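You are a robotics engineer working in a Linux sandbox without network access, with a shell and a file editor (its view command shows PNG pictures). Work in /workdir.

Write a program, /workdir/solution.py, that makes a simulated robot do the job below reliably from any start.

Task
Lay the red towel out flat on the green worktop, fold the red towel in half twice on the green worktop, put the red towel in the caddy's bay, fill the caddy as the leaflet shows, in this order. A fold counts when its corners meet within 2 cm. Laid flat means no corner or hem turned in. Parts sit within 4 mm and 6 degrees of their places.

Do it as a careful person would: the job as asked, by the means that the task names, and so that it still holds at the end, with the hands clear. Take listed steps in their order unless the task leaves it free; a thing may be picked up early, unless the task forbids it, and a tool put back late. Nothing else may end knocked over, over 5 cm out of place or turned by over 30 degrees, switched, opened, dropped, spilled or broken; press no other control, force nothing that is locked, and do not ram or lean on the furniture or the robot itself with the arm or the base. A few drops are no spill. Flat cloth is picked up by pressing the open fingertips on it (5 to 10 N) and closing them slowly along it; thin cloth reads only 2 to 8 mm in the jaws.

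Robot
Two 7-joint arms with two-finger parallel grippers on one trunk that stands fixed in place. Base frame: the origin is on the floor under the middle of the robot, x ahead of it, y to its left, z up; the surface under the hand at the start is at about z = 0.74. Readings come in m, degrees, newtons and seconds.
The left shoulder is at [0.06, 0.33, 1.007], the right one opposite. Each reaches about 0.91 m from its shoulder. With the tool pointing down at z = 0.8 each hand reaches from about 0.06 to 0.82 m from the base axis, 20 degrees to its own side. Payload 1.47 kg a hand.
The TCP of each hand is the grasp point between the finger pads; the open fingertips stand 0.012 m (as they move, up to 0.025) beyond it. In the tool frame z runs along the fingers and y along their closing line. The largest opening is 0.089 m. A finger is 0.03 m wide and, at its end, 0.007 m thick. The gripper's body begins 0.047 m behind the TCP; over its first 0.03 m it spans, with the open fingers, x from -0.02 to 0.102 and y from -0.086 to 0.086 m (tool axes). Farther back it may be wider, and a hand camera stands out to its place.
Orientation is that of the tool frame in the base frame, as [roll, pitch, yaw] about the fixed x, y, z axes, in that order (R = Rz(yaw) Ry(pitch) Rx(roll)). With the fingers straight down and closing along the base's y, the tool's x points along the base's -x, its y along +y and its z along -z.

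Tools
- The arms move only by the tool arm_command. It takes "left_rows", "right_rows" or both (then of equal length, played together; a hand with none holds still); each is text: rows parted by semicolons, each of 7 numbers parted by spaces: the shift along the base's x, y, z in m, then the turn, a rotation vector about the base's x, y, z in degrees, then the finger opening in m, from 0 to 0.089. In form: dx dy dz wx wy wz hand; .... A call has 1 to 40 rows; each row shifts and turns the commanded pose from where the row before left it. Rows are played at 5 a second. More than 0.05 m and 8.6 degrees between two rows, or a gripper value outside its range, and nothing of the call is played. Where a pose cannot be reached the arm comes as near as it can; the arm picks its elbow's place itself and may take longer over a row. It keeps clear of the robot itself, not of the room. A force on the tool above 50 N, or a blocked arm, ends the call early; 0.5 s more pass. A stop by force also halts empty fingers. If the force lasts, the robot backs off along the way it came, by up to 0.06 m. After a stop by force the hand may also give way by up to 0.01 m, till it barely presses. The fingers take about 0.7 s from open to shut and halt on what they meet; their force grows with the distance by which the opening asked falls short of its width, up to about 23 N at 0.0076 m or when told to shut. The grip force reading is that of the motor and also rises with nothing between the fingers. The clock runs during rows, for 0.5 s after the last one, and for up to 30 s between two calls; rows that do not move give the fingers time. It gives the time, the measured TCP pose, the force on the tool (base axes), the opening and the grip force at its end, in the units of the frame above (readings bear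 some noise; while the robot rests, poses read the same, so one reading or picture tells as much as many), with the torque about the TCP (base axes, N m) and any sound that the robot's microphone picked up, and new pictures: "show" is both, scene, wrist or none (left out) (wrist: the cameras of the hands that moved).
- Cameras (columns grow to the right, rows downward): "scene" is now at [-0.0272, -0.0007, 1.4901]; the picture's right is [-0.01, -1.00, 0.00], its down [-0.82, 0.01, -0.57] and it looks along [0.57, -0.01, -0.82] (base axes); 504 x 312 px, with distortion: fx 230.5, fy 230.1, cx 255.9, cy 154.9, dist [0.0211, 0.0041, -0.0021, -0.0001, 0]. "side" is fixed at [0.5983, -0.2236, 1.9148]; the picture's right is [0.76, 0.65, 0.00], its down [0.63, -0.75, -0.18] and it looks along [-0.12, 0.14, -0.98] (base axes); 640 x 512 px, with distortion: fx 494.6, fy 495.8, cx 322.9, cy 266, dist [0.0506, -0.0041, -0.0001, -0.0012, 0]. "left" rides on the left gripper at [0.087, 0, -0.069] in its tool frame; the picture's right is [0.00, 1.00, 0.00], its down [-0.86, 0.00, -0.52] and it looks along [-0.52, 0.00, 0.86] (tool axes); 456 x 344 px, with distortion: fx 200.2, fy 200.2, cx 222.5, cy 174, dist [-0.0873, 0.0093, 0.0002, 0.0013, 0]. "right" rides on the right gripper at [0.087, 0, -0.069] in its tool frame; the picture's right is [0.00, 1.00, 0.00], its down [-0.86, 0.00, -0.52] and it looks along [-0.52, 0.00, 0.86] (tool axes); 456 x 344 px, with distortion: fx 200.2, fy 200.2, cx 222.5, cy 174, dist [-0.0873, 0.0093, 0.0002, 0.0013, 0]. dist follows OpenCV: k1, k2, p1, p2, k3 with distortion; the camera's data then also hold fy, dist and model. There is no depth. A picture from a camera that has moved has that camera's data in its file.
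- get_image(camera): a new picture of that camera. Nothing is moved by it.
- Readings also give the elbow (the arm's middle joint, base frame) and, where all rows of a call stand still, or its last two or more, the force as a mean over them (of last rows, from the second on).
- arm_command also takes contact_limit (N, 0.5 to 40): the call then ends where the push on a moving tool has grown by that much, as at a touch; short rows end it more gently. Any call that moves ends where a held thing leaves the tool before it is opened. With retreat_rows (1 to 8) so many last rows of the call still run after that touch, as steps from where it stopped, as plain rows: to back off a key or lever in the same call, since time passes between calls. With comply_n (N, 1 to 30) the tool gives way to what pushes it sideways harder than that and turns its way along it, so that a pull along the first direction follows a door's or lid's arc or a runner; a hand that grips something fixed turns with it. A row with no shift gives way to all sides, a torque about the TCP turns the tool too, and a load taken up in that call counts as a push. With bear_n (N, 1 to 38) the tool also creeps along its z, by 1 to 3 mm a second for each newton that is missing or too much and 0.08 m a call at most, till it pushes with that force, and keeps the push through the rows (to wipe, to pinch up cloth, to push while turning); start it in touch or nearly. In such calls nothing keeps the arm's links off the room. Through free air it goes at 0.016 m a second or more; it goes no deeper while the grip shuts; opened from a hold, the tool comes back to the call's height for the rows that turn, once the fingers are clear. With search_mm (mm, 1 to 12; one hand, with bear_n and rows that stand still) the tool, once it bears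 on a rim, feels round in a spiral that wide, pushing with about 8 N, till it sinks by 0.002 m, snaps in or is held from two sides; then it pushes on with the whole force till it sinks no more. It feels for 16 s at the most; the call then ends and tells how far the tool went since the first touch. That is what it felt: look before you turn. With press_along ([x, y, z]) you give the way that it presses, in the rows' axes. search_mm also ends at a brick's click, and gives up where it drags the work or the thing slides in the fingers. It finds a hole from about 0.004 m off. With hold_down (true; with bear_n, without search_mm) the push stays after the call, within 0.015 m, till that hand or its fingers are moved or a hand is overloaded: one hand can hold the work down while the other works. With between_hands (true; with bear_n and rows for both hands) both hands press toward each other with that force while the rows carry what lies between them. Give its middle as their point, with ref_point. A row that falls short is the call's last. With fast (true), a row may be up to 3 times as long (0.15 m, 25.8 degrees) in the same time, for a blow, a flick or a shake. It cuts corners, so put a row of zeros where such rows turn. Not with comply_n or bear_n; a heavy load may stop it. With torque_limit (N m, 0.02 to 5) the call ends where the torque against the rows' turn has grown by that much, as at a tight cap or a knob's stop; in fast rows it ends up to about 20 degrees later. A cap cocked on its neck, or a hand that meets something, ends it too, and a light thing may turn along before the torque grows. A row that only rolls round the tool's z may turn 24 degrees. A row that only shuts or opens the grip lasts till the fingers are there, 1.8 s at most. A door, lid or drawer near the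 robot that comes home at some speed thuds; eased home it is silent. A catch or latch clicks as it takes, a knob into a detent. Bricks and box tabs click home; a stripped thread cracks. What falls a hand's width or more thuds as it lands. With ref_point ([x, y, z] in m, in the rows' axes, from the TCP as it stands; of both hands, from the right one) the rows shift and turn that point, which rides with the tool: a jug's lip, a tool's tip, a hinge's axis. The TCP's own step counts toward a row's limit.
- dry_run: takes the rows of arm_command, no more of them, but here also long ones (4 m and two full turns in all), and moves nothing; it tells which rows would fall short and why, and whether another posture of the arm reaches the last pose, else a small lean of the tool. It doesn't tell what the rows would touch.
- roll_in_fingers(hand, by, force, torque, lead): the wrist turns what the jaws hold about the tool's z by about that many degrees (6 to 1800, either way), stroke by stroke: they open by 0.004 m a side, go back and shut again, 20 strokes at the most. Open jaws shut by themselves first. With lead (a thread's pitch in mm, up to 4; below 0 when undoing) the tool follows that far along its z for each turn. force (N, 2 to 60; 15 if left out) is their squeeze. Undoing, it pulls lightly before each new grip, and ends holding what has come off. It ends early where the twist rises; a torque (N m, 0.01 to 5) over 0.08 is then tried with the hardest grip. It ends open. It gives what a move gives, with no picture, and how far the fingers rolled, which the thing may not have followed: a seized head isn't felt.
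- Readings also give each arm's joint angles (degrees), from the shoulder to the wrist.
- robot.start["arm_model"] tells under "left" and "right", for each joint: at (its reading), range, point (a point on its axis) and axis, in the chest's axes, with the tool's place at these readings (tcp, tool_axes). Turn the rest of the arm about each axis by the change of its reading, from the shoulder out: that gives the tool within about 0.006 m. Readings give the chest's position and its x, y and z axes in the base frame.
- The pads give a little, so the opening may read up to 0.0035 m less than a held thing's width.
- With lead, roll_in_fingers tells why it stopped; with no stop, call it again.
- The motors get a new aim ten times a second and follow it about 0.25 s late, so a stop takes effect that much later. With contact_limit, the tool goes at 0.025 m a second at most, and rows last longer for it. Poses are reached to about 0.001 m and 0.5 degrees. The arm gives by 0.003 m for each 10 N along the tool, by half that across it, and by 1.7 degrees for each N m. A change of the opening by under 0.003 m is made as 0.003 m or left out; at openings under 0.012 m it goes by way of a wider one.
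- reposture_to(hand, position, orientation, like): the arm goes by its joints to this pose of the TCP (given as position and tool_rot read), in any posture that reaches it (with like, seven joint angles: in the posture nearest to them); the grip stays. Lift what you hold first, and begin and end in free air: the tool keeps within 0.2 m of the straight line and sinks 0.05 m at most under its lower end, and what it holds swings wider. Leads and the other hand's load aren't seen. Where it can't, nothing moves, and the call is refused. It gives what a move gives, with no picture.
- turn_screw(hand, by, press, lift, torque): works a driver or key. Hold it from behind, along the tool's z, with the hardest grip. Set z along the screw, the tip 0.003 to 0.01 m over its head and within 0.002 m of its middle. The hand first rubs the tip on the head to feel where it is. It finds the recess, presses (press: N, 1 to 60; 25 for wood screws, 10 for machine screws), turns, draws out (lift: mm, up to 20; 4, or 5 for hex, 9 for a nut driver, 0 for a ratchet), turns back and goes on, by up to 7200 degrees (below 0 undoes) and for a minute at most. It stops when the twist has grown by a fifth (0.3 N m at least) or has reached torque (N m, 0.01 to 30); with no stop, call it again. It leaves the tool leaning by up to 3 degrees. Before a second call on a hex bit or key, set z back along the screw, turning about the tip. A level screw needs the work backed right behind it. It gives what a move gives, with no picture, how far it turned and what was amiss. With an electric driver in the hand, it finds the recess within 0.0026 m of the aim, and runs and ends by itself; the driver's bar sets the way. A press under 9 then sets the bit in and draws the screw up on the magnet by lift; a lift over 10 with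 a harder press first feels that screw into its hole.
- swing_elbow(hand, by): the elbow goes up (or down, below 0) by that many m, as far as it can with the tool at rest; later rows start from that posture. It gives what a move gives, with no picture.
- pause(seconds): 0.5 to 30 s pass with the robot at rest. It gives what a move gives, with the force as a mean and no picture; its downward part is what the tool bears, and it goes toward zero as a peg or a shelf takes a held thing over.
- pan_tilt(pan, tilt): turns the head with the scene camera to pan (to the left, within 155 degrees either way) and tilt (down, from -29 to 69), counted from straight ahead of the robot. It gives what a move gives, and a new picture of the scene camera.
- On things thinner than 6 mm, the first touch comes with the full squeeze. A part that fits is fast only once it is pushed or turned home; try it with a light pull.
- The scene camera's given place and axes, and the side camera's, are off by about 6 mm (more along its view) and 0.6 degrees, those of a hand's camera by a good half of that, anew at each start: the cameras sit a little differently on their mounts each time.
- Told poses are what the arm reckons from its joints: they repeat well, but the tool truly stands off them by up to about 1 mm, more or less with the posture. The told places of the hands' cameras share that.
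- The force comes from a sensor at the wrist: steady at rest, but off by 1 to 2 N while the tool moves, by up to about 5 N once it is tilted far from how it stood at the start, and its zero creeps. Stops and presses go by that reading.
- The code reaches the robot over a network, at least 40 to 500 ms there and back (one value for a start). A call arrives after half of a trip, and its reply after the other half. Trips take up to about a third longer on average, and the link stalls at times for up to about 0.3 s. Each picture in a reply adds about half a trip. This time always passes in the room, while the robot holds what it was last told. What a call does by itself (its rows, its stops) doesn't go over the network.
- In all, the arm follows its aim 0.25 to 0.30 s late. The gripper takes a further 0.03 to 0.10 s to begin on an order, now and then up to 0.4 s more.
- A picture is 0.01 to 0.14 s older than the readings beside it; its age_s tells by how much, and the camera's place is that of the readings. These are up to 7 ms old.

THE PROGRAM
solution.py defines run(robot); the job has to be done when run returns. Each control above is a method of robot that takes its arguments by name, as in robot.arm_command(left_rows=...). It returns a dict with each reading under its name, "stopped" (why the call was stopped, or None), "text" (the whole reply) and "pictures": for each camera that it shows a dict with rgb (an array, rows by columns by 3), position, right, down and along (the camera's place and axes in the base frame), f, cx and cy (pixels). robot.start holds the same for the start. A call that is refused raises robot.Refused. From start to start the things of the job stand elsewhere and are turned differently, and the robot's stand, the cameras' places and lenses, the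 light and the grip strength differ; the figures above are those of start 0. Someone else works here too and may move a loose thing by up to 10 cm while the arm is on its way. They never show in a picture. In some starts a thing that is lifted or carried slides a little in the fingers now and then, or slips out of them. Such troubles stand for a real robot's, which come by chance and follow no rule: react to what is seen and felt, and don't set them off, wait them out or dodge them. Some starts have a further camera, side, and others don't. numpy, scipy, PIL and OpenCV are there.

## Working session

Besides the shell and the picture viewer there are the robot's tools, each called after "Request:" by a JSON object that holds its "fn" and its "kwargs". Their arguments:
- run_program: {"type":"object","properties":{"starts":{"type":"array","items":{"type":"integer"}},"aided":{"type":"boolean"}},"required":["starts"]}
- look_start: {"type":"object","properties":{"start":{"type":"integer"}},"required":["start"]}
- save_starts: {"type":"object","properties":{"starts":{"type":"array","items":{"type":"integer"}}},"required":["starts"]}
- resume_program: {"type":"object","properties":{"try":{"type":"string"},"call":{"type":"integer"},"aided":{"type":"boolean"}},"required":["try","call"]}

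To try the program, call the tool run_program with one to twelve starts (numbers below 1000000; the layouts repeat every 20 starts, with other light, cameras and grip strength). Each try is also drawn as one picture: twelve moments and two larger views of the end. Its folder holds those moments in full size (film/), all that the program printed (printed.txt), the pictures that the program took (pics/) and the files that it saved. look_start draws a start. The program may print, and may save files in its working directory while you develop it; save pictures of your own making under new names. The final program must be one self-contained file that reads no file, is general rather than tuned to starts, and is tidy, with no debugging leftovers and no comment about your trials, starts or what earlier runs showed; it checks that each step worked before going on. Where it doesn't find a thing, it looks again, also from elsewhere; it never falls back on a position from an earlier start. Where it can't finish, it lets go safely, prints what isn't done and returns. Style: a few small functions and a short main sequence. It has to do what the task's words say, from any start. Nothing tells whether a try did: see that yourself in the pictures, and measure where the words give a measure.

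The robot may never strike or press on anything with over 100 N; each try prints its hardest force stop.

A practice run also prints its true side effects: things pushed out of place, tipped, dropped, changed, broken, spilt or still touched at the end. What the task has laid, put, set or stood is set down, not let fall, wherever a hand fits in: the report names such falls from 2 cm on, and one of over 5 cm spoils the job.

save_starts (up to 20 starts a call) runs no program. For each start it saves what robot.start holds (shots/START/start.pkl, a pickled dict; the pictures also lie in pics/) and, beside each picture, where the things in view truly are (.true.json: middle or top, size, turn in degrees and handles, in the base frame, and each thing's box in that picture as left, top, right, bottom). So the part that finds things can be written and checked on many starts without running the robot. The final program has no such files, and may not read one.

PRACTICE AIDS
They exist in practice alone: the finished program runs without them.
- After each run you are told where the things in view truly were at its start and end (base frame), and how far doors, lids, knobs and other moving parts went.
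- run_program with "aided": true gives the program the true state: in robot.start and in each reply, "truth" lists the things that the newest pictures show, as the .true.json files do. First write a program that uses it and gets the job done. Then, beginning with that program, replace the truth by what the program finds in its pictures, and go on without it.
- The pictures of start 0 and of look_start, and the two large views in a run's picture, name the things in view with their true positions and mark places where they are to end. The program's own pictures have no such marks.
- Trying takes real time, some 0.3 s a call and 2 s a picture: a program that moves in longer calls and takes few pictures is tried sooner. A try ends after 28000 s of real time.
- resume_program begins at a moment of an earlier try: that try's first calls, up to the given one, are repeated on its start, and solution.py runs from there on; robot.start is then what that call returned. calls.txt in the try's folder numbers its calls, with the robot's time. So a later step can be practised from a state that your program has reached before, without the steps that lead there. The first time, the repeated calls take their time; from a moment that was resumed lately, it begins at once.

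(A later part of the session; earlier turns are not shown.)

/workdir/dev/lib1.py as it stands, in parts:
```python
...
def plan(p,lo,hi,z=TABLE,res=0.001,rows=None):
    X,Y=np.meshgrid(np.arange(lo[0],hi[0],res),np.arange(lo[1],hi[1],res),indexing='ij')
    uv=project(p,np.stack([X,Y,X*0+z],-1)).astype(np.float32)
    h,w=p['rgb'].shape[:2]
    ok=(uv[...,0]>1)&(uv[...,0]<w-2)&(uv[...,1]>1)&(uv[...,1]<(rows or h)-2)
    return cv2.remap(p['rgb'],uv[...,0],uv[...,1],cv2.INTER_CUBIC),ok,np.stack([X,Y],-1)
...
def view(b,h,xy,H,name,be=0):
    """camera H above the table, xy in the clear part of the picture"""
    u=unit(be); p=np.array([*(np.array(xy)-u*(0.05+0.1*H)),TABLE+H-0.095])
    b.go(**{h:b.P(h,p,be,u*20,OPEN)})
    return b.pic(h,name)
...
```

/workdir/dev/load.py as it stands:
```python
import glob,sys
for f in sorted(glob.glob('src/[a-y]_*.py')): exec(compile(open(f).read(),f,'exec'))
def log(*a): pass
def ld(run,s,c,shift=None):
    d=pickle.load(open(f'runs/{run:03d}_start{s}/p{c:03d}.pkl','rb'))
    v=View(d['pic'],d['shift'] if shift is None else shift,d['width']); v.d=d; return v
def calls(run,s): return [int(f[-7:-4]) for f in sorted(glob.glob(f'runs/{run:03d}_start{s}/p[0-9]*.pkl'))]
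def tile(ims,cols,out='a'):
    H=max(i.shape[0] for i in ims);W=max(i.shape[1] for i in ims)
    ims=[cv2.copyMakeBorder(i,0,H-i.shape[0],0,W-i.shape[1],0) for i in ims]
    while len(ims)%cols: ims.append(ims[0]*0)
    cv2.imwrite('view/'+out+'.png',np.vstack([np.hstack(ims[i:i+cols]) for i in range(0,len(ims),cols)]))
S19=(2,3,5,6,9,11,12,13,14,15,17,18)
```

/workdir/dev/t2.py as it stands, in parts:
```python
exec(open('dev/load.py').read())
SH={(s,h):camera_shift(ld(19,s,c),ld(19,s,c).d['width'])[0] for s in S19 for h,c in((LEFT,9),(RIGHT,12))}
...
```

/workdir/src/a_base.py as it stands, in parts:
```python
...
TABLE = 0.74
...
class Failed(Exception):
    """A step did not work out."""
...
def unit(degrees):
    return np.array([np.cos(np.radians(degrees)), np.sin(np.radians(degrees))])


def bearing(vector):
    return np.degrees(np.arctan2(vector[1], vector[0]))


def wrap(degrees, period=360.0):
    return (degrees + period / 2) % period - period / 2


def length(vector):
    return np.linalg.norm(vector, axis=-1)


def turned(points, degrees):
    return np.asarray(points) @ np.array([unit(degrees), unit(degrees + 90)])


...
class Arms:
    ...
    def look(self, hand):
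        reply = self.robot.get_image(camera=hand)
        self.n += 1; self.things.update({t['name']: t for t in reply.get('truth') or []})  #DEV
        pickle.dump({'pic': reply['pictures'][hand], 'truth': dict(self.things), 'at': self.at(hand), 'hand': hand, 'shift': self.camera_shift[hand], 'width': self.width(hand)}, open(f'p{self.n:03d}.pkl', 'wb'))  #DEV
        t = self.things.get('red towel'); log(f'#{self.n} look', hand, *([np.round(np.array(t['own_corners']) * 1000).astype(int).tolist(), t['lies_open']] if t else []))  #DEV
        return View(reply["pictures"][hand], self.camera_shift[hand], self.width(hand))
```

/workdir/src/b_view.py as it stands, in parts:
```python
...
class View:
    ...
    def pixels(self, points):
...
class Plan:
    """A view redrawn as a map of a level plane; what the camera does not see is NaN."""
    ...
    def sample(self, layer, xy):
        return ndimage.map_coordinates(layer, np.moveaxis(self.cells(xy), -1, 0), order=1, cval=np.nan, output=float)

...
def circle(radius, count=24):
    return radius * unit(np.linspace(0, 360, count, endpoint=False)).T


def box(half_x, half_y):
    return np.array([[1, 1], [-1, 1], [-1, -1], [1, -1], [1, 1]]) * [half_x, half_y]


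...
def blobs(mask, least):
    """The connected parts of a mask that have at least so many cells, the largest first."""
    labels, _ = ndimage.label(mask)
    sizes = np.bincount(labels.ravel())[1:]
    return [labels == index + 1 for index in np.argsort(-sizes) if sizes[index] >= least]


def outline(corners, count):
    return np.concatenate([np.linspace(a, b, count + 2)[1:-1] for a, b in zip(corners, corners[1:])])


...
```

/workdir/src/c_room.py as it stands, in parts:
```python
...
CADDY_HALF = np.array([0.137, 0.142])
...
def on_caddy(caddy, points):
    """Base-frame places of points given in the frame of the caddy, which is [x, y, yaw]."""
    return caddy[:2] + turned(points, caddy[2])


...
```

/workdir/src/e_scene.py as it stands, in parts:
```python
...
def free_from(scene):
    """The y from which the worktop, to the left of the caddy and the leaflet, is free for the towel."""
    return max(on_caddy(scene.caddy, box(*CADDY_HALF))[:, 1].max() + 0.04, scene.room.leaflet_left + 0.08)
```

```bash
cd /workdir && grep -n "fill salt" -A14 runs/020_start1/log.txt | head -34 | cut -c1-260; echo; for s in 4 7 16 19; do echo "== $s"; grep "fill salt" -A9 runs/020_start$s/log.txt | head -10 | cut -c1-260; done
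```

```text
79:fill salt pot Place(foot=array([ 0.65 , -0.568,  0.74 ]), axis=array([0., 0., 1.])) [0.645, -0.568, 0.781] [  0.54   -0.323 269.449]
80-#55 t=127.7 (8.4) R [ 0.502 -0.421  0.951] [150   0   0] F[0.2, -0.3, 0.2] w0.0875 j[  14   -3  -25  122   -1   60 -160] 
81-#56 look right [[579, 387, 741], [555, 257, 746], [681, 203, 741], [742, 360, 741]] 0.29
82-hole [ 0.496 -0.421] [-0.006  0.001] 20.115657932123508
83-#57 t=132.9 (5.2) R [ 0.65  -0.569  0.981] [0 0 0] F[-0.2, -0.2, 0.2] w0.0875 j[  2  40 -40  65  25  82 -34] 
84-#58 look right [[579, 387, 741], [555, 257, 746], [681, 203, 741], [742, 360, 741]] 0.29
85-item salt pot [([0.644, -0.568], [[1540.0, 1972.0], [-436.0, 744.0]])]
86-#59 t=134.9 (2.0) R [ 0.65  -0.569  0.981] [0 0 0] F[-0.2, -0.1, 0.1] w0.0597 j[  2  40 -40  65  25  82 -34] 
87-#60 t=136.4 (1.5) R [ 0.65  -0.569  1.052] [0 0 0] F[0.1, 0.1, 0.1] w0.0597 j[ -5  43 -38  48  25  96 -32] 
88-#61 t=139.2 (2.8) R [ 0.452 -0.293  1.085] [ 0 20  0] F[0.2, 0.1, 0.2] w0.0888 j[ 32 -35 -19 133 -18  62  20] 
89-#62 look right [[579, 387, 741], [555, 257, 746], [681, 203, 741], [742, 360, 741]] 0.29
90-#63 t=141.8 (2.6) R [ 0.482 -0.543  1.085] [ 0 20  0] F[0.6, 0.2, 0.4] w0.0888 j[ 34 -28 -53 119 -18  60 -14] 
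91-#64 look right [[579, 387, 741], [555, 257, 746], [681, 203, 741], [742, 360, 741]] 0.29
92-caddy match 0.618124
93-item salt pot [([0.65, -0.568], [[2600.0, 3612.0], [1950.0, 2716.0]]), ([0.65, -0.568], [[2600.0, 3611.0], [1949.0, 2718.0]]), ([0.65, -0.568], [[2603.0, 3607.0], [1946.0, 2720.0]])]
--
95:fill salt pot Place(foot=array([ 0.65 , -0.568,  0.74 ]), axis=array([0., 0., 1.])) [0.645, -0.568, 0.781] [  0.54   -0.323 269.572]
96-#65 t=150.9 (9.1) R [ 0.502 -0.421  0.951] [150   0   0] F[0.0, -0.1, 0.2] w0.0888 j[  83  -39  -80  120  -40   73 -131] 
97-#66 look right [[579, 387, 741], [555, 257, 746], [681, 203, 741], [742, 360, 741]] 0.29
98-hole [ 0.496 -0.421] [-0.006  0.001] 19.904222487516613
99-#67 t=156.2 (5.3) R [ 0.65  -0.569  0.981] [0 0 0] F[0.1, 0.0, 0.1] w0.0888 j[ 130  -43 -132   65  -30   84   -7] 
100-#68 look right [[579, 387, 741], [555, 257, 746], [681, 203, 741], [742, 360, 741]] 0.29
101-item salt pot [([0.645, -0.568], [[1505.0, 1975.0], [-526.0, 742.0]])]
102-#69 t=158.1 (1.9) R [ 0.65  -0.569  0.981] [0 0 0] F[0.1, 0.0, 0.2] w0.0599 j[ 130  -43 -132   65  -30   84   -7] 
103-#70 t=159.8 (1.7) R [ 0.65  -0.57   1.051] [0 0 0] F[0.1, -0.1, 0.0] w0.0599 j[ 138  -44 -135   48  -30   97  -10] 
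104-#71 t=162.5 (2.7) R [ 0.451 -0.292  1.084] [ 0 20  0] F[0.4, 0.3, -0.2] w0.0888 j[ 128   48 -139  132   37   70  -25] 
105-#72 look right [[579, 387, 741], [555, 257, 746], [681, 203, 741], [742, 360, 741]] 0.29
106-#73 t=165.1 (2.6) R [ 0.482 -0.542  1.085] [ 0 20  0] F[0.4, 0.3, -0.2] w0.0888 j[ 112   18 -148  118   24   62  -44] 
107-#74 look right [[579, 387, 741], [555, 257, 746], [681, 203, 741], [742, 360, 741]] 0.29
108-caddy match 0.62209857
109-item salt pot [([0.65, -0.569], [[2562.0, 3611.0], [1982.0, 2725.0]]), ([0.65, -0.569], [[2565.0, 3611.0], [1978.0, 2729.0]]), ([0.65, -0.569], [[2568.0, 3610.0], [1975.0, 2730.0]])]
--
111:fill salt pot Place(foot=array([ 0.65 , -0.569,  0.74 ]), axis=array([0., 0., 1.])) [0.645, -0.568, 0.781] [  0.54   -0.323 269.544]
112-#75 t=173.3 (8.2) R [ 0.502 -0.42   0.949] [150   0   0] F[0.3, -0.1, -0.1] w0.0888 j[ 126    3 -138  122    2   60 -163] 

== 4
fill salt pot Place(foot=array([ 0.445, -0.579,  0.74 ]), axis=array([0., 0., 1.])) [0.445, -0.58, 0.781] [  0.358  -0.23  278.129]
#55 t=139.4 (8.8) R [ 0.335 -0.333  0.951] [160   0   0] F[0.2, -0.2, 0.2] w0.0872 j[  75  -77  -52  148  -50   98 -110] 
#56 look right [[362, 458, 741], [262, 346, 741], [398, 252, 741], [566, 396, 741]] 0.37
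hole [ 0.332 -0.336] [-0.002 -0.002] 19.308270222425435
#57 t=142.7 (3.3) R [ 0.396 -0.465  0.964] [132   0   0] F[0.3, -0.2, 0.1] w0.0872 j[  66  -67  -61  132  -54   94 -107] stopped in row 7 (right hand): the arm was blocked (forearm on something outside); the commanded pose is now t
#58 look right [[362, 458, 741], [262, 346, 741], [398, 252, 741], [566, 396, 741]] 0.37
item salt pot [([0.444, -0.581], [[1590.0, 2440.0], [815.0, 2308.0]])]
#59 t=145.7 (3.0) R [ 0.412 -0.502  0.93 ] [125  -1  -1] F[0.3, -0.2, 0.3] w0.0669 j[  64  -60  -70  131  -56   85 -107] stopped in row 3 (right hand): the arm was blocked (forearm on something outside); the commanded pose is now t
#60 t=150.3 (4.6) R [ 0.424 -0.531  0.881] [119   0  -2] F[0.3, -0.4, 0.3] w0.06 j[  64  -53  -80  132  -57   73 -105] stopped in row 8 (right hand): the arm was blocked; the commanded pose is now the measured one
#61 t=151.7 (1.4) R [ 0.424 -0.531  0.881] [119   0  -2] F[0.2, -0.4, 0.3] w0.06 j[  64  -53  -80  132  -58   73 -105] 
== 7
fill salt pot Place(foot=array([ 0.448, -0.471,  0.74 ]), axis=array([0., 0., 1.])) [0.444, -0.472, 0.781] [  0.343  -0.241 269.031]
#75 t=178.9 (8.4) R [ 0.303 -0.352  0.963] [143   2   0] F[-0.2, -0.3, 0.1] w0.0881 j[  51  -69  -40  154  -38   88 -109] stopped in row 24 (right hand): the arm was blocked (forearm on something outside); the commanded pose is now 
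#76 look right [[425, 471, 741], [392, 336, 752], [519, 285, 741], [594, 481, 741]] 0.29
hole [ 0.299 -0.342] [-0.005 -0.002] 19.81631193486012
#77 t=187.2 (8.3) R [ 0.446 -0.471  0.98 ] [-130    0    0] F[0.1, -0.2, 0.1] w0.0881 j[  0 -12 -18 127  -4  65 114] 
#78 look right [[425, 471, 741], [392, 336, 752], [519, 285, 741], [594, 481, 741]] 0.29
item salt pot [([0.446, -0.471], [[1634.0, 1964.0], [-383.0, 650.0]])]
#79 t=188.9 (1.7) R [ 0.446 -0.471  0.98 ] [-130    0    0] F[0.0, -0.1, 0.1] w0.0601 j[  0 -12 -18 127  -4  65 114] 
#80 t=190.2 (1.3) R [ 0.446 -0.471  1.05 ] [-130    0    0] F[0.0, -0.3, -0.4] w0.0601 j[  0 -14 -17 117  -4  76 114] 
#81 t=195.1 (4.9) R [ 0.256 -0.184  1.084] [ 0 20  0] F[-0.2, -0.2, 0.2] w0.0874 j[ 44 -60   4 146 -11  80  47] 
== 16
fill salt pot Place(foot=array([ 0.56 , -0.551,  0.74 ]), axis=array([0., 0., 1.])) [0.559, -0.549, 0.781] [  0.518  -0.308 275.242]
#55 t=143.6 (9.6) R [ 0.49  -0.41   0.952] [-170    0    0] F[0.0, -0.2, 0.1] w0.0889 j[ -3  -5  -7 125  -1  60 160] 
#56 look right [[588, 443, 741], [545, 331, 763], [663, 239, 741], [792, 429, 741]] 0.32
hole [ 0.487 -0.409] [-0.003  0.001] 20.90651664143405
#57 t=147.2 (3.6) R [ 0.56  -0.552  0.98 ] [-120    0    0] F[-0.1, -0.1, 0.1] w0.0889 j[-13  15 -12  97   3  69  93] 
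#58 look right [[588, 443, 741], [545, 331, 763], [663, 239, 741], [792, 429, 741]] 0.32
item salt pot [([0.559, -0.547], [[1625.0, 1963.0], [-388.0, 738.0]])]
#59 t=150.0 (2.8) R [ 0.56  -0.551  0.98 ] [-120    0    0] F[0.1, -0.1, 0.2] w0.0601 j[-13  15 -12  97   3  69  94] 
#60 t=151.6 (1.6) R [ 0.559 -0.552  1.05 ] [-120    0    0] F[0.2, -0.4, -0.1] w0.0601 j[-13  14 -13  86   3  80  94] 
#61 t=156.7 (5.1) R [ 0.399 -0.292  1.085] [ 0 20  0] F[0.4, -0.4, 0.2] w0.0871 j[ 12 -43  -3 140  -6  64  12] 
== 19
fill salt pot Place(foot=array([ 0.58 , -0.563,  0.74 ]), axis=array([0., 0., 1.])) [0.579, -0.561, 0.781] [  0.495  -0.315 268.001]
#55 t=136.5 (8.6) R [ 0.454 -0.412  0.949] [150   0   0] F[-0.1, -0.1, 0.0] w0.088 j[  42  -19  -50  132  -16   61 -148] 
#56 look right [[556, 387, 741], [571, 247, 741], [704, 239, 741], [740, 451, 742]] 0.33
hole [ 0.451 -0.411] [-0.003  0.001] 19.635340647744535
#57 t=144.1 (7.6) R [ 0.582 -0.563  0.982] [-80   0   0] F[-0.2, 0.2, 0.3] w0.088 j[ 23  33 -63  88  30  77  37] 
#58 look right [[556, 387, 741], [571, 247, 741], [704, 239, 741], [740, 451, 742]] 0.33
item salt pot [([0.577, -0.557], [[1807.0, 1950.0], [-97.0, 714.0]])]
#59 t=146.6 (2.5) R [ 0.582 -0.563  0.982] [-80   0   0] F[-0.3, 0.2, 0.2] w0.0601 j[ 23  33 -63  88  30  77  37] 
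#60 t=148.1 (1.5) R [ 0.581 -0.562  1.052] [-80   0   0] F[0.3, 0.4, 0.0] w0.0601 j[ 20  32 -64  78  28  88  39] 
#61 t=152.0 (3.9) R [ 0.401 -0.296  1.085] [ 0 20  0] F[0.2, -0.2, 0.2] w0.0887 j[ 50 -51 -28 138 -32  73  34] 
```

```bash
cd /workdir && python3 -c "
import pickle,numpy as np
np.set_printoptions(precision=3,suppress=True,linewidth=200)
s=pickle.load(open('shots/4/start.pkl','rb'))
print(s.keys())
m=s['arm_model']
print(type(m['right']), m['right'].keys() if isinstance(m['right'],dict) else '')
import json; print(json.dumps(m['right'])[:1800])
print(s['right_elbow'], s['right_joint angles'])
"; grep -h "Room" runs/020_start*/log.txt | cut -c1-200 | sed 's/np.float64//g' | sed -E 's/([0-9]\.[0-9]{3})[0-9]+/\1/g'
```

```text
dict_keys(['stopped', 'text', 'time_s', 'left_position', 'left_tool_rot', 'left_force', 'left_moment', 'left_grip_width', 'left_finger_force', 'left_joint angles', 'left_elbow', 'right_position', 'right_tool_rot', 'right_force', 'right_moment', 'right_grip_width', 'right_finger_force', 'right_joint angles', 'right_elbow', 'chest position', 'chest axes', 'pictures', 'arm_model'])
<class 'dict'> dict_keys(['at', 'range', 'point', 'axis', 'slides', 'tcp', 'tool_axes'])
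{"at": [-60.83, -36.44, -1.29, 133.55, -0.79, 82.9, 118.22], "range": [[-175.0, 175.0], [-116.0, 118.0], [-175.0, 175.0], [-3.0, 181.0], [-175.0, 175.0], [-95.0, 178.0], [-175.0, 175.0]], "point": [[0.06, -0.33, 0.0], [0.06, -0.33, 0.0], [-0.0248, -0.178, 0.2357], [-0.0053, -0.2155, 0.2669], [0.1591, -0.5239, 0.3013], [0.1591, -0.5239, 0.3013], [0.195, -0.5908, 0.2043]], "axis": [[0.0, 0.0, 1.0], [0.8732, 0.4874, 0.0], [-0.2895, 0.5186, 0.8045], [0.8818, 0.4714, 0.0134], [0.4693, -0.8743, -0.124], [0.8811, 0.473, -0.0002], [-0.0004, 0.0002, -1.0]], "slides": [false, false, false, false, false, false, false], "tcp": [0.1949, -0.5908, 0.0545], "tool_axes": [[-1.0, -0.0001, 0.0004], [-0.0001, 1.0, 0.0002], [-0.0004, 0.0002, -1.0]]}
[-0.0049, -0.215, 1.2741] [-60.8, -36.4, -1.3, 133.6, -0.8, 82.9, 118.2]
Scene(room=Room(front=(0.272), right=(-0.681), left=(0.698), leaflet_foot=(0.636), leaflet_left=(
Scene(room=Room(front=(0.376), right=(-0.741), left=(0.642), leaflet_foot=(0.744), leaflet_left=(-
Scene(room=Room(front=(0.324), right=(-0.785), left=(0.590), leaflet_foot=(0.780), leaflet_left=(-
Scene(room=Room(front=(0.324), right=(-0.741), left=(0.646), leaflet_foot=(0.688), leaflet_left=(-
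Scene(room=Room(front=(0.320), right=(-0.733), left=(0.634), leaflet_foot=(0.692), leaflet_left=(-
Scene(room=Room(front=(0.272), right=(-0.785), left=(0.594), leaflet_foot=(0.640), leaflet_left=(
Scene(room=Room(front=(0.324), right=(-0.745), left=(0.638), leaflet_foot=(0.676), leaflet_left=(-
Scene(room=Room(front=(0.320), right=(-0.677), left=(0.690), leaflet_foot=(0.680), leaflet_left=(-
Scene(room=Room(front=(0.172), right=(-0.681), left=(0.694), leaflet_foot=(0.536), leaflet_left=(
Scene(room=Room(front=(0.272), right=(-0.741), left=(0.646), leaflet_foot=(0.644), leaflet_left=(
Scene(room=Room(front=(0.180), right=(-0.633), left=(0.742), leaflet_foot=(0.520), leaflet_left=(
Scene(room=Room(front=(0.324), right=(-0.785), left=(0.590), leaflet_foot=(0.684), leaflet_left=(-
```

```bash
cd /workdir && python3 dev/pm.py a 4 1 020:1,7,16,19:58,78 2>&1 | tail -3; cat dev/pm.py; ls runs/020_start4 | head -30
```

```text
import sys,pickle,cv2,numpy as np,glob
# pm.py out cols scale [x0 y0 x1 y1] run:start,start:call,call ...
out,cols,sc=sys.argv[1],int(sys.argv[2]),float(sys.argv[3]); a=sys.argv[4:]; box=None
if ':' not in a[0]: box=list(map(int,a[:4])); a=a[4:]
ims=[]
for spec in a:
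    run,ss,cs=spec.split(':')
    for s in ss.split(','):
        fs=sorted(glob.glob(f'runs/{int(run):03d}_start{s}/p[0-9]*.pkl'))
        for c in cs.split(','):
            f=f'runs/{int(run):03d}_start{s}/p{int(c):03d}.pkl' if c[0] not in 'i' else (fs[int(c[1:])] if len(fs)>int(c[1:]) else '')
            try: im=pickle.load(open(f,'rb'))['pic']['rgb'][...,::-1]
            except Exception: im=np.zeros((344,456,3),np.uint8)
            if box: im=im[box[1]:box[3],box[0]:box[2]]
            im=cv2.resize(im,None,fx=sc,fy=sc,interpolation=cv2.INTER_CUBIC if sc>1 else cv2.INTER_AREA)
            lab=f'{s}:{f[-7:-4]}'; cv2.putText(im,lab,(3,14),0,0.5,(0,0,0),3); cv2.putText(im,lab,(3,14),0,0.5,(0,255,255),1); ims.append(im)
while len(ims)%cols: ims.append(ims[0]*0)
cv2.imwrite('view/'+out+'.png',np.vstack([np.hstack(ims[i:i+cols]) for i in range(0,len(ims),cols)]))
calls.txt
film
film.png
log.txt
p004.pkl
p005.pkl
p007.pkl
p010.pkl
p013.pkl
p015.pkl
p017.pkl
p020.pkl
p022.pkl
p024.pkl
p026.pkl
p036.pkl
p038.pkl
p040.pkl
p042.pkl
p052.pkl
p054.pkl
p056.pkl
p058.pkl
p064.pkl
p066.pkl
p068.pkl
p070.pkl
p076.pkl
p078.pkl
p080.pkl
```

```bash
cd /workdir && python3 dev/pm.py a 4 1 020:1,16,19:58 020:7:78 020:6,8,17,18:58
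```

```text
(no output)
```

View /workdir/view/a.png

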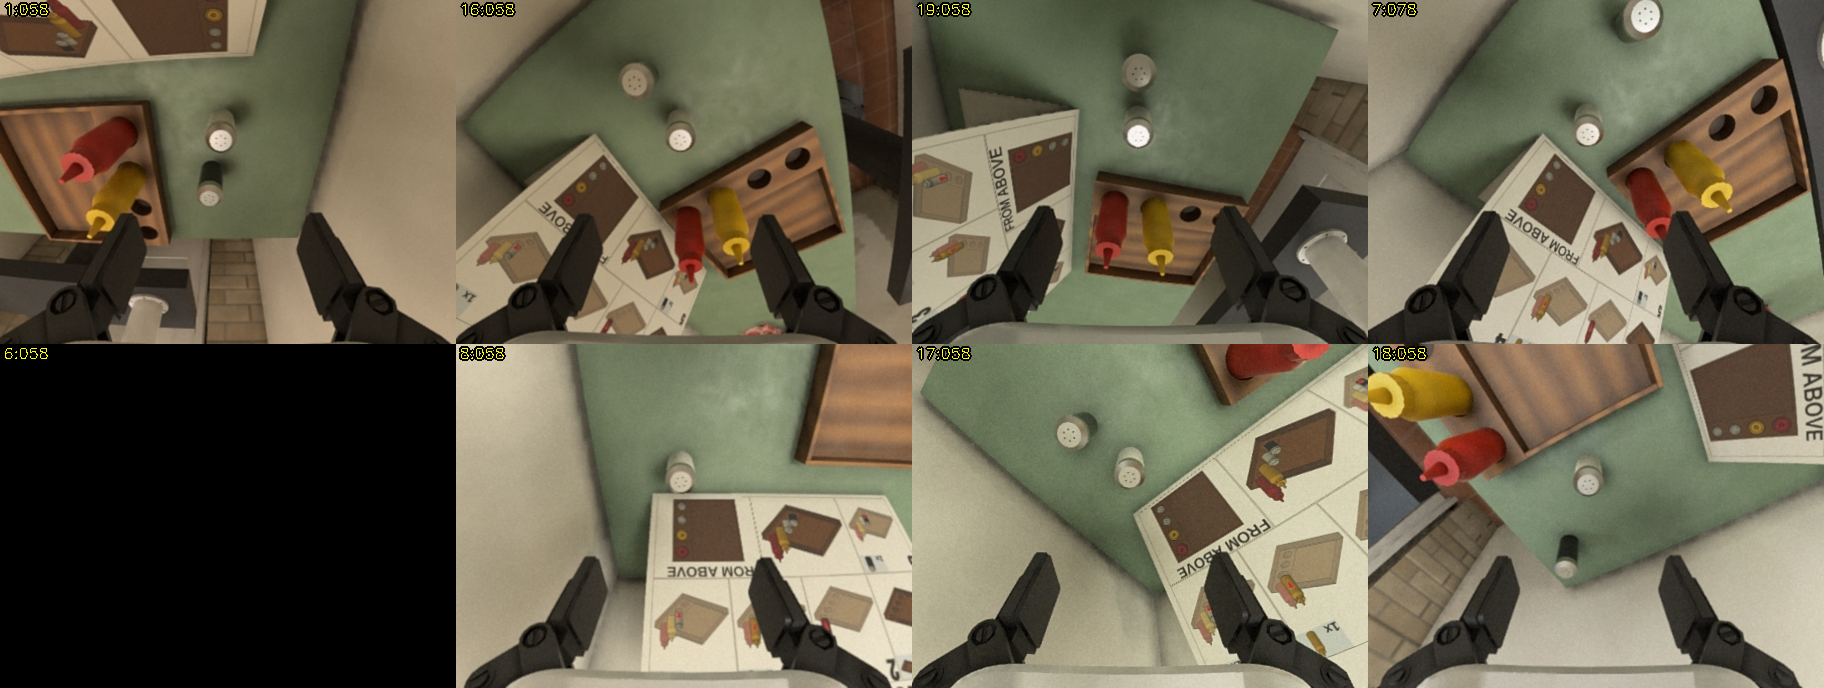

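```bash
cd /workdir && cat > dev/t10.py <<'E'
import pickle,re,sys,numpy as np
from scipy.spatial.transform import Rotation as R
np.set_printoptions(precision=3,suppress=True,linewidth=200)
s=pickle.load(open('shots/4/start.pkl','rb'))
def fk(h,q):
    m=s['arm_model'][h]; P=np.array(m['point']+[m['tcp']]); A=np.array(m['axis'])
    for i in range(7):
        r=R.from_rotvec(A[i]/np.linalg.norm(A[i])*(q[i]-m['at'][i]),degrees=True)
        P[i+1:]=P[i]+r.apply(P[i+1:]-P[i])
        if i<6: A[i+1:]=r.apply(A[i+1:])
    return P+[0,0,1.007]
if __name__=='__main__':
  for l in open(sys.argv[1]):
    for m in re.finditer(r'([LR]) \[([^\]]*)\] \[([^\]]*)\] F\[[^\]]*\] w\S+ j\[([^\]]*)\]',l):
        h={'L':'left','R':'right'}[m[1]]; q=np.array(m[4].split(),float); P=fk(h,q)
        sh,e,w=P[0],P[3],P[4]; ax=(w-sh)/np.linalg.norm(w-sh); v=e-sh-ax*((e-sh)@ax); up=np.array([0,0,1.])-ax*ax[2]; up/=np.linalg.norm(up)
        sw=np.degrees(np.arctan2(v@np.cross(ax,up),v@up))
        print(l.split()[0],m[1],m[2],'|',m[3],'| elbow',e,'swing',int(sw),'j7',q[6])
E
python3 dev/t10.py runs/020_start4/log.txt | head -50 | cut -c1-120
```

```text
#1 L 0.331 0.299 1.149 | -180    0    0 | elbow [-0.066  0.378  1.272] swing -9 j7 -168.0
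#1 R  0.329 -0.331  1.15  | -180    0    0 | elbow [-0.028 -0.173  1.244] swing -45 j7 152.0
#6 L 0.372 0.067 0.859 | 0 0 0 | elbow [0.09  0.298 1.301] swing 1 j7 38.0
#8 L 0.33 0.3  1.27 |  0 20  0 | elbow [-0.101  0.346  1.257] swing 2 j7 6.0
#9 R 0.372 0.067 0.86  | 0 0 0 | elbow [ 0.187 -0.27   1.27 ] swing 14 j7 65.0
#11 R  0.331 -0.33   1.27  |  0 20  0 | elbow [-0.097 -0.327  1.26 ] swing 0 j7 0.0
#12 L 0.315 0.388 1.025 |  0 20  0 | elbow [-0.187  0.345  1.173] swing -25 j7 -4.0
#14 L 0.383 0.389 0.895 |  0 20  0 | elbow [-0.08   0.351  1.269] swing -12 j7 -4.0
#16 L 0.263 0.387 0.895 |  0 20  0 | elbow [-0.205  0.452  0.95 ] swing -93 j7 17.0
#18 L 0.331 0.3   1.27  |  0 20  0 | elbow [-0.047  0.464  1.25 ] swing -40 j7 28.0
#19 R  0.248 -0.232  1.085 |  0 20  0 | elbow [-0.21  -0.334  1.132] swing -63 j7 12.0
#21 R  0.278 -0.482  1.085 |  0 20  0 | elbow [-0.183 -0.339  1.179] swing 53 j7 -17.0
#23 R  0.473 -0.314  0.95  | 110   0   0 | elbow [ 0.068 -0.376  1.301] swing 10 j7 -99.0
#25 R  0.325 -0.618  0.953 | 90  0  0 | elbow [-0.05  -0.427  1.266] swing 34 j7 -112.0
#27 R  0.323 -0.619  0.914 | 90  0  0 | elbow [-0.036 -0.428  1.271] swing 30 j7 -111.0
#28 R  0.324 -0.621  0.855 | 90  0  0 | elbow [-0.009 -0.436  1.276] swing 25 j7 -113.0
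#29 R  0.325 -0.62   0.855 | 90  0  0 | elbow [-0.009 -0.436  1.276] swing 25 j7 -113.0
#30 R  0.472 -0.312  0.899 | 110   0   0 | elbow [ 0.085 -0.35   1.303] swing 4 j7 -103.0
#31 R  0.472 -0.313  0.894 | 110   0   0 | elbow [ 0.085 -0.35   1.303] swing 4 j7 -104.0
#32 R  0.471 -0.314  0.861 | 110   0   0 | elbow [ 0.105 -0.335  1.301] swing 1 j7 -106.0
#33 R  0.471 -0.313  0.861 | 110   0   0 | elbow [ 0.105 -0.335  1.301] swing 1 j7 -106.0
#34 R  0.471 -0.315  0.93  | 110   0   0 | elbow [ 0.068 -0.362  1.303] swing 7 j7 -102.0
#35 R  0.249 -0.232  1.085 |  0 20  0 | elbow [-0.199 -0.378  1.146] swing -47 j7 19.0
#37 R  0.279 -0.482  1.085 |  0 20  0 | elbow [-0.19 -0.38  1.16] swing 63 j7 -10.0
#39 R  0.403 -0.323  0.95  | 160   0   0 | elbow [ 0.04  -0.547  1.209] swing 53 j7 -121.0
#41 R  0.445 -0.473  0.954 | 140   0   0 | elbow [ 0.026 -0.546  1.209] swing 55 j7 -123.0
#43 R  0.445 -0.473  0.914 | 140   0   0 | elbow [ 0.03  -0.55   1.205] swing 53 j7 -121.0
#44 R  0.445 -0.474  0.854 | 140   0   0 | elbow [ 0.04  -0.56   1.195] swing 53 j7 -119.0
#45 R  0.445 -0.474  0.854 | 140   0   0 | elbow [ 0.04  -0.56   1.195] swing 53 j7 -119.0
#46 R  0.402 -0.325  0.9   | 160   0   0 | elbow [ 0.046 -0.552  1.205] swing 52 j7 -120.0
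#47 R  0.402 -0.325  0.894 | 160   0   0 | elbow [ 0.047 -0.549  1.208] swing 51 j7 -120.0
#48 R  0.402 -0.325  0.86  | 160   0   0 | elbow [ 0.057 -0.55   1.208] swing 50 j7 -118.0
#49 R  0.402 -0.325  0.86  | 160   0   0 | elbow [ 0.057 -0.55   1.208] swing 50 j7 -118.0
#50 R  0.401 -0.325  0.93  | 160   0   0 | elbow [ 0.041 -0.549  1.208] swing 52 j7 -121.0
#51 R  0.248 -0.233  1.086 |  0 20  0 | elbow [-0.176 -0.433  1.156] swing -27 j7 28.0
#53 R  0.277 -0.482  1.084 |  0 20  0 | elbow [-0.186 -0.443  1.131] swing 78 j7 0.0
#55 R  0.335 -0.333  0.951 | 160   0   0 | elbow [ 0.028 -0.609  1.104] swing 79 j7 -110.0
#57 R  0.396 -0.465  0.964 | 132   0   0 | elbow [-0.004 -0.586  1.145] swing 74 j7 -107.0
#59 R  0.412 -0.502  0.93  | 125  -1  -1 | elbow [-0.003 -0.572  1.169] swing 65 j7 -107.0
#60 R  0.424 -0.531  0.881 | 119   0  -2 | elbow [ 0.006 -0.558  1.191] swing 56 j7 -105.0
#61 R  0.424 -0.531  0.881 | 119   0  -2 | elbow [ 0.006 -0.558  1.191] swing 56 j7 -105.0
#62 R  0.425 -0.529  0.951 | 119   0  -2 | elbow [ 0.002 -0.545  1.205] swing 56 j7 -108.0
#63 R  0.248 -0.232  1.084 |  0 20  0 | elbow [-0.182 -0.419  1.156] swing -34 j7 26.0
#65 R  0.278 -0.482  1.085 |  0 20  0 | elbow [-0.189 -0.429  1.136] swing 76 j7 -2.0
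#67 R  0.335 -0.333  0.951 | 160   0   0 | elbow [ 0.019 -0.604  1.115] swing 76 j7 -111.0
#69 R  0.397 -0.472  0.965 | 138   0   0 | elbow [-0.007 -0.583  1.149] swing 72 j7 -114.0
#71 R  0.413 -0.509  0.929 | 132  -1  -1 | elbow [-0.006 -0.568  1.173] swing 64 j7 -115.0
#72 R  0.426 -0.537  0.878 | 128   0  -2 | elbow [ 0.007 -0.556  1.193] swing 55 j7 -115.0
#73 R  0.426 -0.537  0.878 | 128   0  -2 | elbow [ 0.007 -0.556  1.193] swing 55 j7 -115.0
#74 R  0.426 -0.534  0.948 | 128   0  -2 | elbow [ 0.004 -0.542  1.208] swing 55 j7 -118.0Exception ignored on flushing sys.stdout:
BrokenPipeError: [Errno 32] Broken pipe
```

```bash
cd /workdir
cat > dev/t11.py <<'E'
exec(open('dev/load.py').read())
import re
S20=(0,1,2,4,6,7,8,10,16,17,18,19)
def scene_of(run,s):
    t=open(f'runs/{run:03d}_start{s}/log.txt').read()
    m=re.search(r'Scene\(.*?places=\[\]\)',t,re.S)[0]
    return eval(m.replace('array','np.array'))
if __name__=='__main__':
  for run,S in ((20,S20),(19,S19)):
    for s in S:
        if run==19 and s in S20: continue
        try: sc=scene_of(run,s)
        except Exception as e: print(s,e); continue
        r=sc.room; print(s,np.array(r),sc.caddy,'free',round(free_from(sc),3),'cad left',on_caddy(sc.caddy,box(*CADDY_HALF))[:,1].max().round(3),'width',round(r.left-free_from(sc),3),'cad x-front',round(sc.caddy[0]-r.front,3))
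E
python3 dev/t11.py
```

```text
0 [ 0.272 -0.682  0.698  0.636 -0.106] [  0.447  -0.247 263.878] free -0.026 cad left -0.096 width 0.724 cad x-front 0.175
1 [ 0.376 -0.742  0.642  0.744 -0.182] [  0.543  -0.322 269.561] free -0.102 cad left -0.184 width 0.744 cad x-front 0.167
2 [ 0.32  -0.678  0.69   0.68  -0.126] [  0.508  -0.256 273.51 ] free -0.046 cad left -0.111 width 0.736 cad x-front 0.188
4 [ 0.172 -0.682  0.694  0.536 -0.13 ] [  0.358  -0.228 278.093] free -0.032 cad left -0.072 width 0.726 cad x-front 0.186
6 [ 0.272 -0.742  0.646  0.644 -0.178] [  0.466  -0.248 270.442] free -0.07 cad left -0.11 width 0.716 cad x-front 0.194
7 [ 0.18  -0.634  0.742  0.52  -0.078] [  0.346  -0.238 268.825] free 0.002 cad left -0.098 width 0.74 cad x-front 0.166
8 [ 0.324 -0.786  0.59   0.684 -0.282] [  0.489  -0.334 179.932] free -0.152 cad left -0.192 width 0.742 cad x-front 0.165
10 [ 0.324 -0.786  0.59   0.78  -0.102] [  0.497  -0.324 266.107] free -0.022 cad left -0.178 width 0.612 cad x-front 0.173
16 [ 0.324 -0.742  0.646  0.688 -0.178] [  0.517  -0.306 275.179] free -0.098 cad left -0.157 width 0.744 cad x-front 0.193
17 [ 0.32  -0.734  0.634  0.692 -0.214] [  0.505  -0.276 265.791] free -0.089 cad left -0.129 width 0.723 cad x-front 0.185
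18 [ 0.272 -0.786  0.594  0.64  -0.226] [  0.475  -0.362 176.728] free -0.146 cad left -0.212 width 0.74 cad x-front 0.203
19 [ 0.324 -0.746  0.638  0.676 -0.146] [  0.499  -0.317 267.972] free -0.066 cad left -0.175 width 0.704 cad x-front 0.175
3 'NoneType' object is not subscriptable
5 'NoneType' object is not subscriptable
9 'NoneType' object is not subscriptable
11 'NoneType' object is not subscriptable
12 'NoneType' object is not subscriptable
13 'NoneType' object is not subscriptable
14 'NoneType' object is not subscriptable
15 'NoneType' object is not subscriptable
```

```bash
cd /workdir && cat > src/f_cloth.py <<'E'


# ---------------------------------------------------------------- seeing the towel

TOWEL_LENGTH, TOWEL_WIDTH = 0.45, 0.30
Tip = namedtuple("Tip", "xy inward angle blunt bent")


class Cloth:
    """The towel's outline on the worktop, as a view shows it, with a point each millimetre."""

    def __init__(self, view, scene):
        room = scene.room
        self.plan = plan = Plan(view, (room.front - 0.06, free_from(scene) - 0.2), (room.front + 0.57, room.left), TABLE + 0.002)
        off_caddy = (abs(turned(plan.xy - scene.caddy[:2], -scene.caddy[2])) > CADDY_HALF + 0.012).any(-1)
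        off_leaflet = (plan.xy[..., 0] < room.leaflet_foot - 0.015) | (plan.xy[..., 1] > room.leaflet_left + 0.03)
        red = (plan.red > 0.27) & off_caddy & off_leaflet & (plan.xy[..., 0] > room.front + 0.004)
        patches = blobs(ndimage.binary_opening(ndimage.binary_closing(red, iterations=2), iterations=2), 1500)
        if not patches:
            raise Failed("the towel was not found")
        self.mask = ndimage.binary_fill_holes(patches[0])
        self.middle, self.area = plan.xy[self.mask].mean(0), self.mask.sum() * plan.step ** 2
        cells = max(cv2.findContours(np.uint8(self.mask), cv2.RETR_EXTERNAL, cv2.CHAIN_APPROX_NONE)[0], key=len)[:, 0, ::-1]
        self.edge = evenly(ndimage.gaussian_filter1d(plan.low + cells * plan.step, 1.5, axis=0, mode="wrap"))
        self.visible = plan.sample(ndimage.binary_erosion(plan.seen, iterations=5) * 1.0, self.edge) > 0.5

    def tips(self):
        """The pointed places of the outline."""
        before, after = (np.roll(self.edge, k, axis=0) - self.edge for k in (25, -25))
        opening = (bearing(before.T) - bearing(after.T)) % 360
        sharpest = (opening == ndimage.minimum_filter1d(opening, 45, mode="wrap")) & (opening < 140)
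        in_view = ndimage.minimum_filter1d(self.visible, 51, mode="wrap")
        return [self.tip_at(index) for index in np.flatnonzero(sharpest & in_view)]

    def tip_at(self, index):
        sides = [self.edge.take(index + way * np.arange(8, 45), axis=0, mode="wrap") for way in (-1, 1)]
        middles = [side.mean(0) for side in sides]
        ways = [np.linalg.svd(side - m)[2][0] for side, m in zip(sides, middles)]
        ways = [way * np.sign(way @ (m - self.edge[index])) for way, m in zip(ways, middles)]
        bent = max(np.std((side - m) @ turned(way, 90)) for side, m, way in zip(sides, middles, ways))
        meeting = middles[0] + ways[0] * np.linalg.lstsq(np.array([ways[0], -ways[1]]).T, middles[1] - middles[0], rcond=None)[0][0]
        near = self.edge.take(index + np.arange(-20, 21), axis=0, mode="wrap")
        angle = (bearing(ways[0]) - bearing(ways[1])) % 360
        inward = bearing(ways[1]) + angle / 2
        return Tip(near[(near @ unit(inward)).argmin()], inward, angle, length(near - meeting).min(), bent)


def evenly(loop):
    """A closed line with its points a millimetre apart."""
    loop = np.vstack([loop, loop[:1]])
    along = np.append(0, np.cumsum(length(np.diff(loop, axis=0))))
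    return np.stack([np.interp(np.arange(0, along[-1], 0.001), along, values) for values in loop.T], -1)
E
cat > dev/t12.py <<'E'
exec(open('dev/t11.py').read().split("if __name__")[0])
def draw(cl,view,truth=None,half=0.22,sc=1.0,centre=None,extra=None):
    p=cl.plan; rows,cols=view.pixels(np.dstack([p.xy,np.full(p.xy.shape[:2],p.z)])).astype(np.float32)
    im=cv2.remap(view.picture['rgb'][...,::-1].copy(),cols,rows,cv2.INTER_CUBIC); im[~p.seen]//=3
    c=lambda xy:tuple(np.int32(p.cells(xy[:2])[::-1]).tolist())
    for e in cl.edge[::3]: cv2.circle(im,c(e),0,(255,255,0),-1)
    if truth is not None:
        for i,o in enumerate(np.array(truth)): cv2.circle(im,c(o),6,(255,0,0) if o[2]<0.745 else (255,0,255),1)
    labs=[]
    for t in cl.tips():
        cv2.line(im,c(t.xy),c(t.xy+unit(t.inward)*0.03),(0,255,255),1); labs.append((t.xy,f'{t.angle:.0f} {t.blunt*1000:.0f} {t.bent*1000:.1f}'))
    if extra: extra(im,c)
    m=np.int32(p.cells(cl.middle if centre is None else centre)); hx,hy=np.int32(np.broadcast_to(half,2)*1000)
    im=cv2.copyMakeBorder(im,400,400,400,400,0)[m[0]+400-hx:m[0]+400+hx,m[1]+400-hy:m[1]+400+hy][::-1,::-1].copy()
    im=cv2.resize(im,None,fx=sc,fy=sc)
    for xy,s in labs:
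        q=(np.array([hx,hy])-(p.cells(xy)-m))*sc
        cv2.putText(im,s,(int(q[1])-30,int(q[0])-6),0,0.4,(255,255,255),1)
    return im
if __name__=='__main__':
    ims=[]
    for s in S20:
        sc=scene_of(20,s); cs=calls(20,s)
        vs=[ld(20,s,c) for c in cs]; vs=[v for v in vs if v.d['hand']=='left'][-3:]
        v=vs[0]; cl=Cloth(v,sc); ims.append(draw(cl,v,v.d['truth']['red towel']['own_corners'],0.2))
    tile(ims,4)
E
python3 dev/t12.py
```

```text
(no output)
```

View /workdir/view/a.png

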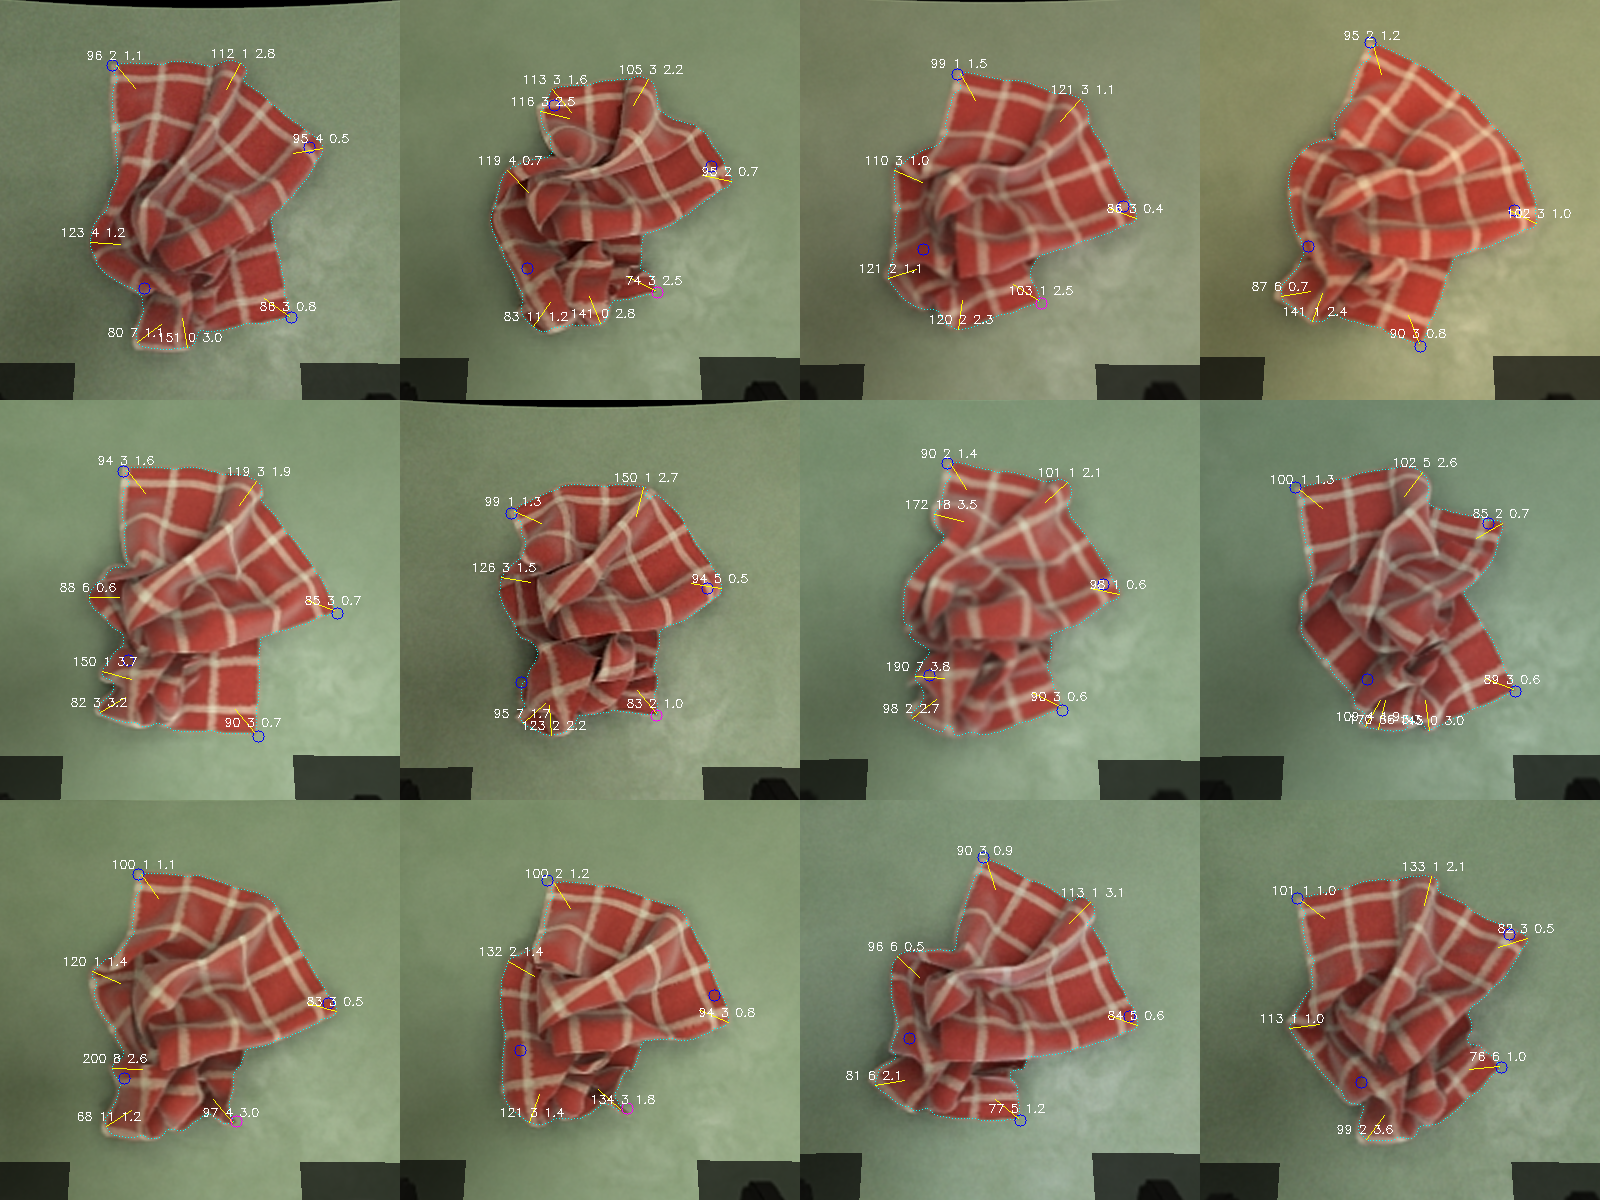

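```bash
cd /workdir && cat > dev/t13.py <<'E'
exec(open('dev/t12.py').read().split("if __name__=='__main__':\n    ims")[0])
def align(cl,t,R=0.06):
    p=cl.plan
    g=[ndimage.gaussian_filter(np.nan_to_num(p.red),1.5,order=o) for o in ((1,0),(0,1))]
    z=g[0]+1j*g[1]
    m=ndimage.binary_erosion(cl.mask,iterations=6)&(length(p.xy-t.xy)<R)
    z=z[m]; q=(z**4/(abs(z)**2+1e-12)).sum()/(abs(z)**2).sum()
    return abs(q), wrap(np.degrees(np.angle(q))/4-t.inward-45,90)
rows=[]
for s in S20:
    sc=scene_of(20,s); cs=calls(20,s)
    vs=[ld(20,s,c) for c in cs]; vs=[v for v in vs if v.d['hand']=='left'][-3:]
    v=vs[0]; cl=Cloth(v,sc); own=np.array(v.d['truth']['red towel']['own_corners'])
    out=[]
    for t in cl.tips():
        a,d=align(cl,t); k=length(own[:,:2]-t.xy).argmin()
        score=a*np.cos(np.radians(4*d))-abs(t.angle-93)/50-t.bent*100-t.blunt*30
        out.append((round(score,2),f'c{k} {length(own[k,:2]-t.xy)*1000:.0f}mm a{a:.2f} d{d:.0f}'))
    print(s,sorted(out)[::-1][:3])
E
python3 dev/t13.py | sed 's/np.float64//g'
```

```text
0 [((0.36), 'c2 14mm a0.65 d-7'), ((0.29), 'c1 2mm a0.61 d4'), ((0.21), 'c3 5mm a0.47 d5')]
1 [((0.4), 'c2 26mm a0.59 d-2'), ((-0.18), 'c3 15mm a0.56 d8'), ((-0.46), 'c3 98mm a0.46 d-20')]
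2 [((0.31), 'c2 18mm a0.58 d-2'), ((0.29), 'c3 4mm a0.61 d4'), ((-0.07), 'c1 3mm a0.49 d9')]
4 [((0.37), 'c1 3mm a0.62 d3'), ((0.21), 'c3 4mm a0.42 d-1'), ((0.15), 'c2 26mm a0.53 d-3')]
6 [((0.4), 'c1 5mm a0.62 d2'), ((0.23), 'c3 4mm a0.52 d3'), ((0.06), 'c2 3mm a0.39 d3')]
7 [((0.36), 'c2 14mm a0.62 d-4'), ((-0.11), 'c3 4mm a0.27 d11'), ((-0.18), 'c1 1mm a0.18 d5')]
8 [((0.35), 'c2 20mm a0.54 d-2'), ((0.28), 'c1 4mm a0.51 d0'), ((0.21), 'c3 4mm a0.48 d0')]
10 [((0.37), 'c3 5mm a0.68 d3'), ((0.35), 'c1 2mm a0.61 d3'), ((0.12), 'c2 14mm a0.41 d-2')]
16 [((0.32), 'c2 12mm a0.67 d-1'), ((0.15), 'c3 3mm a0.46 d4'), ((-0.32), 'c1 4mm a0.20 d7')]
17 [((0.41), 'c2 31mm a0.61 d-2'), ((0.16), 'c3 8mm a0.49 d3'), ((-0.83), 'c0 73mm a0.34 d-23')]
18 [((0.28), 'c3 5mm a0.55 d-3'), ((0.25), 'c2 13mm a0.65 d-2'), ((-0.12), 'c1 3mm a0.52 d-6')]
19 [((0.33), 'c3 5mm a0.62 d4'), ((0.19), 'c2 19mm a0.54 d-2'), ((-0.12), 'c1 2mm a0.55 d-6')]
```

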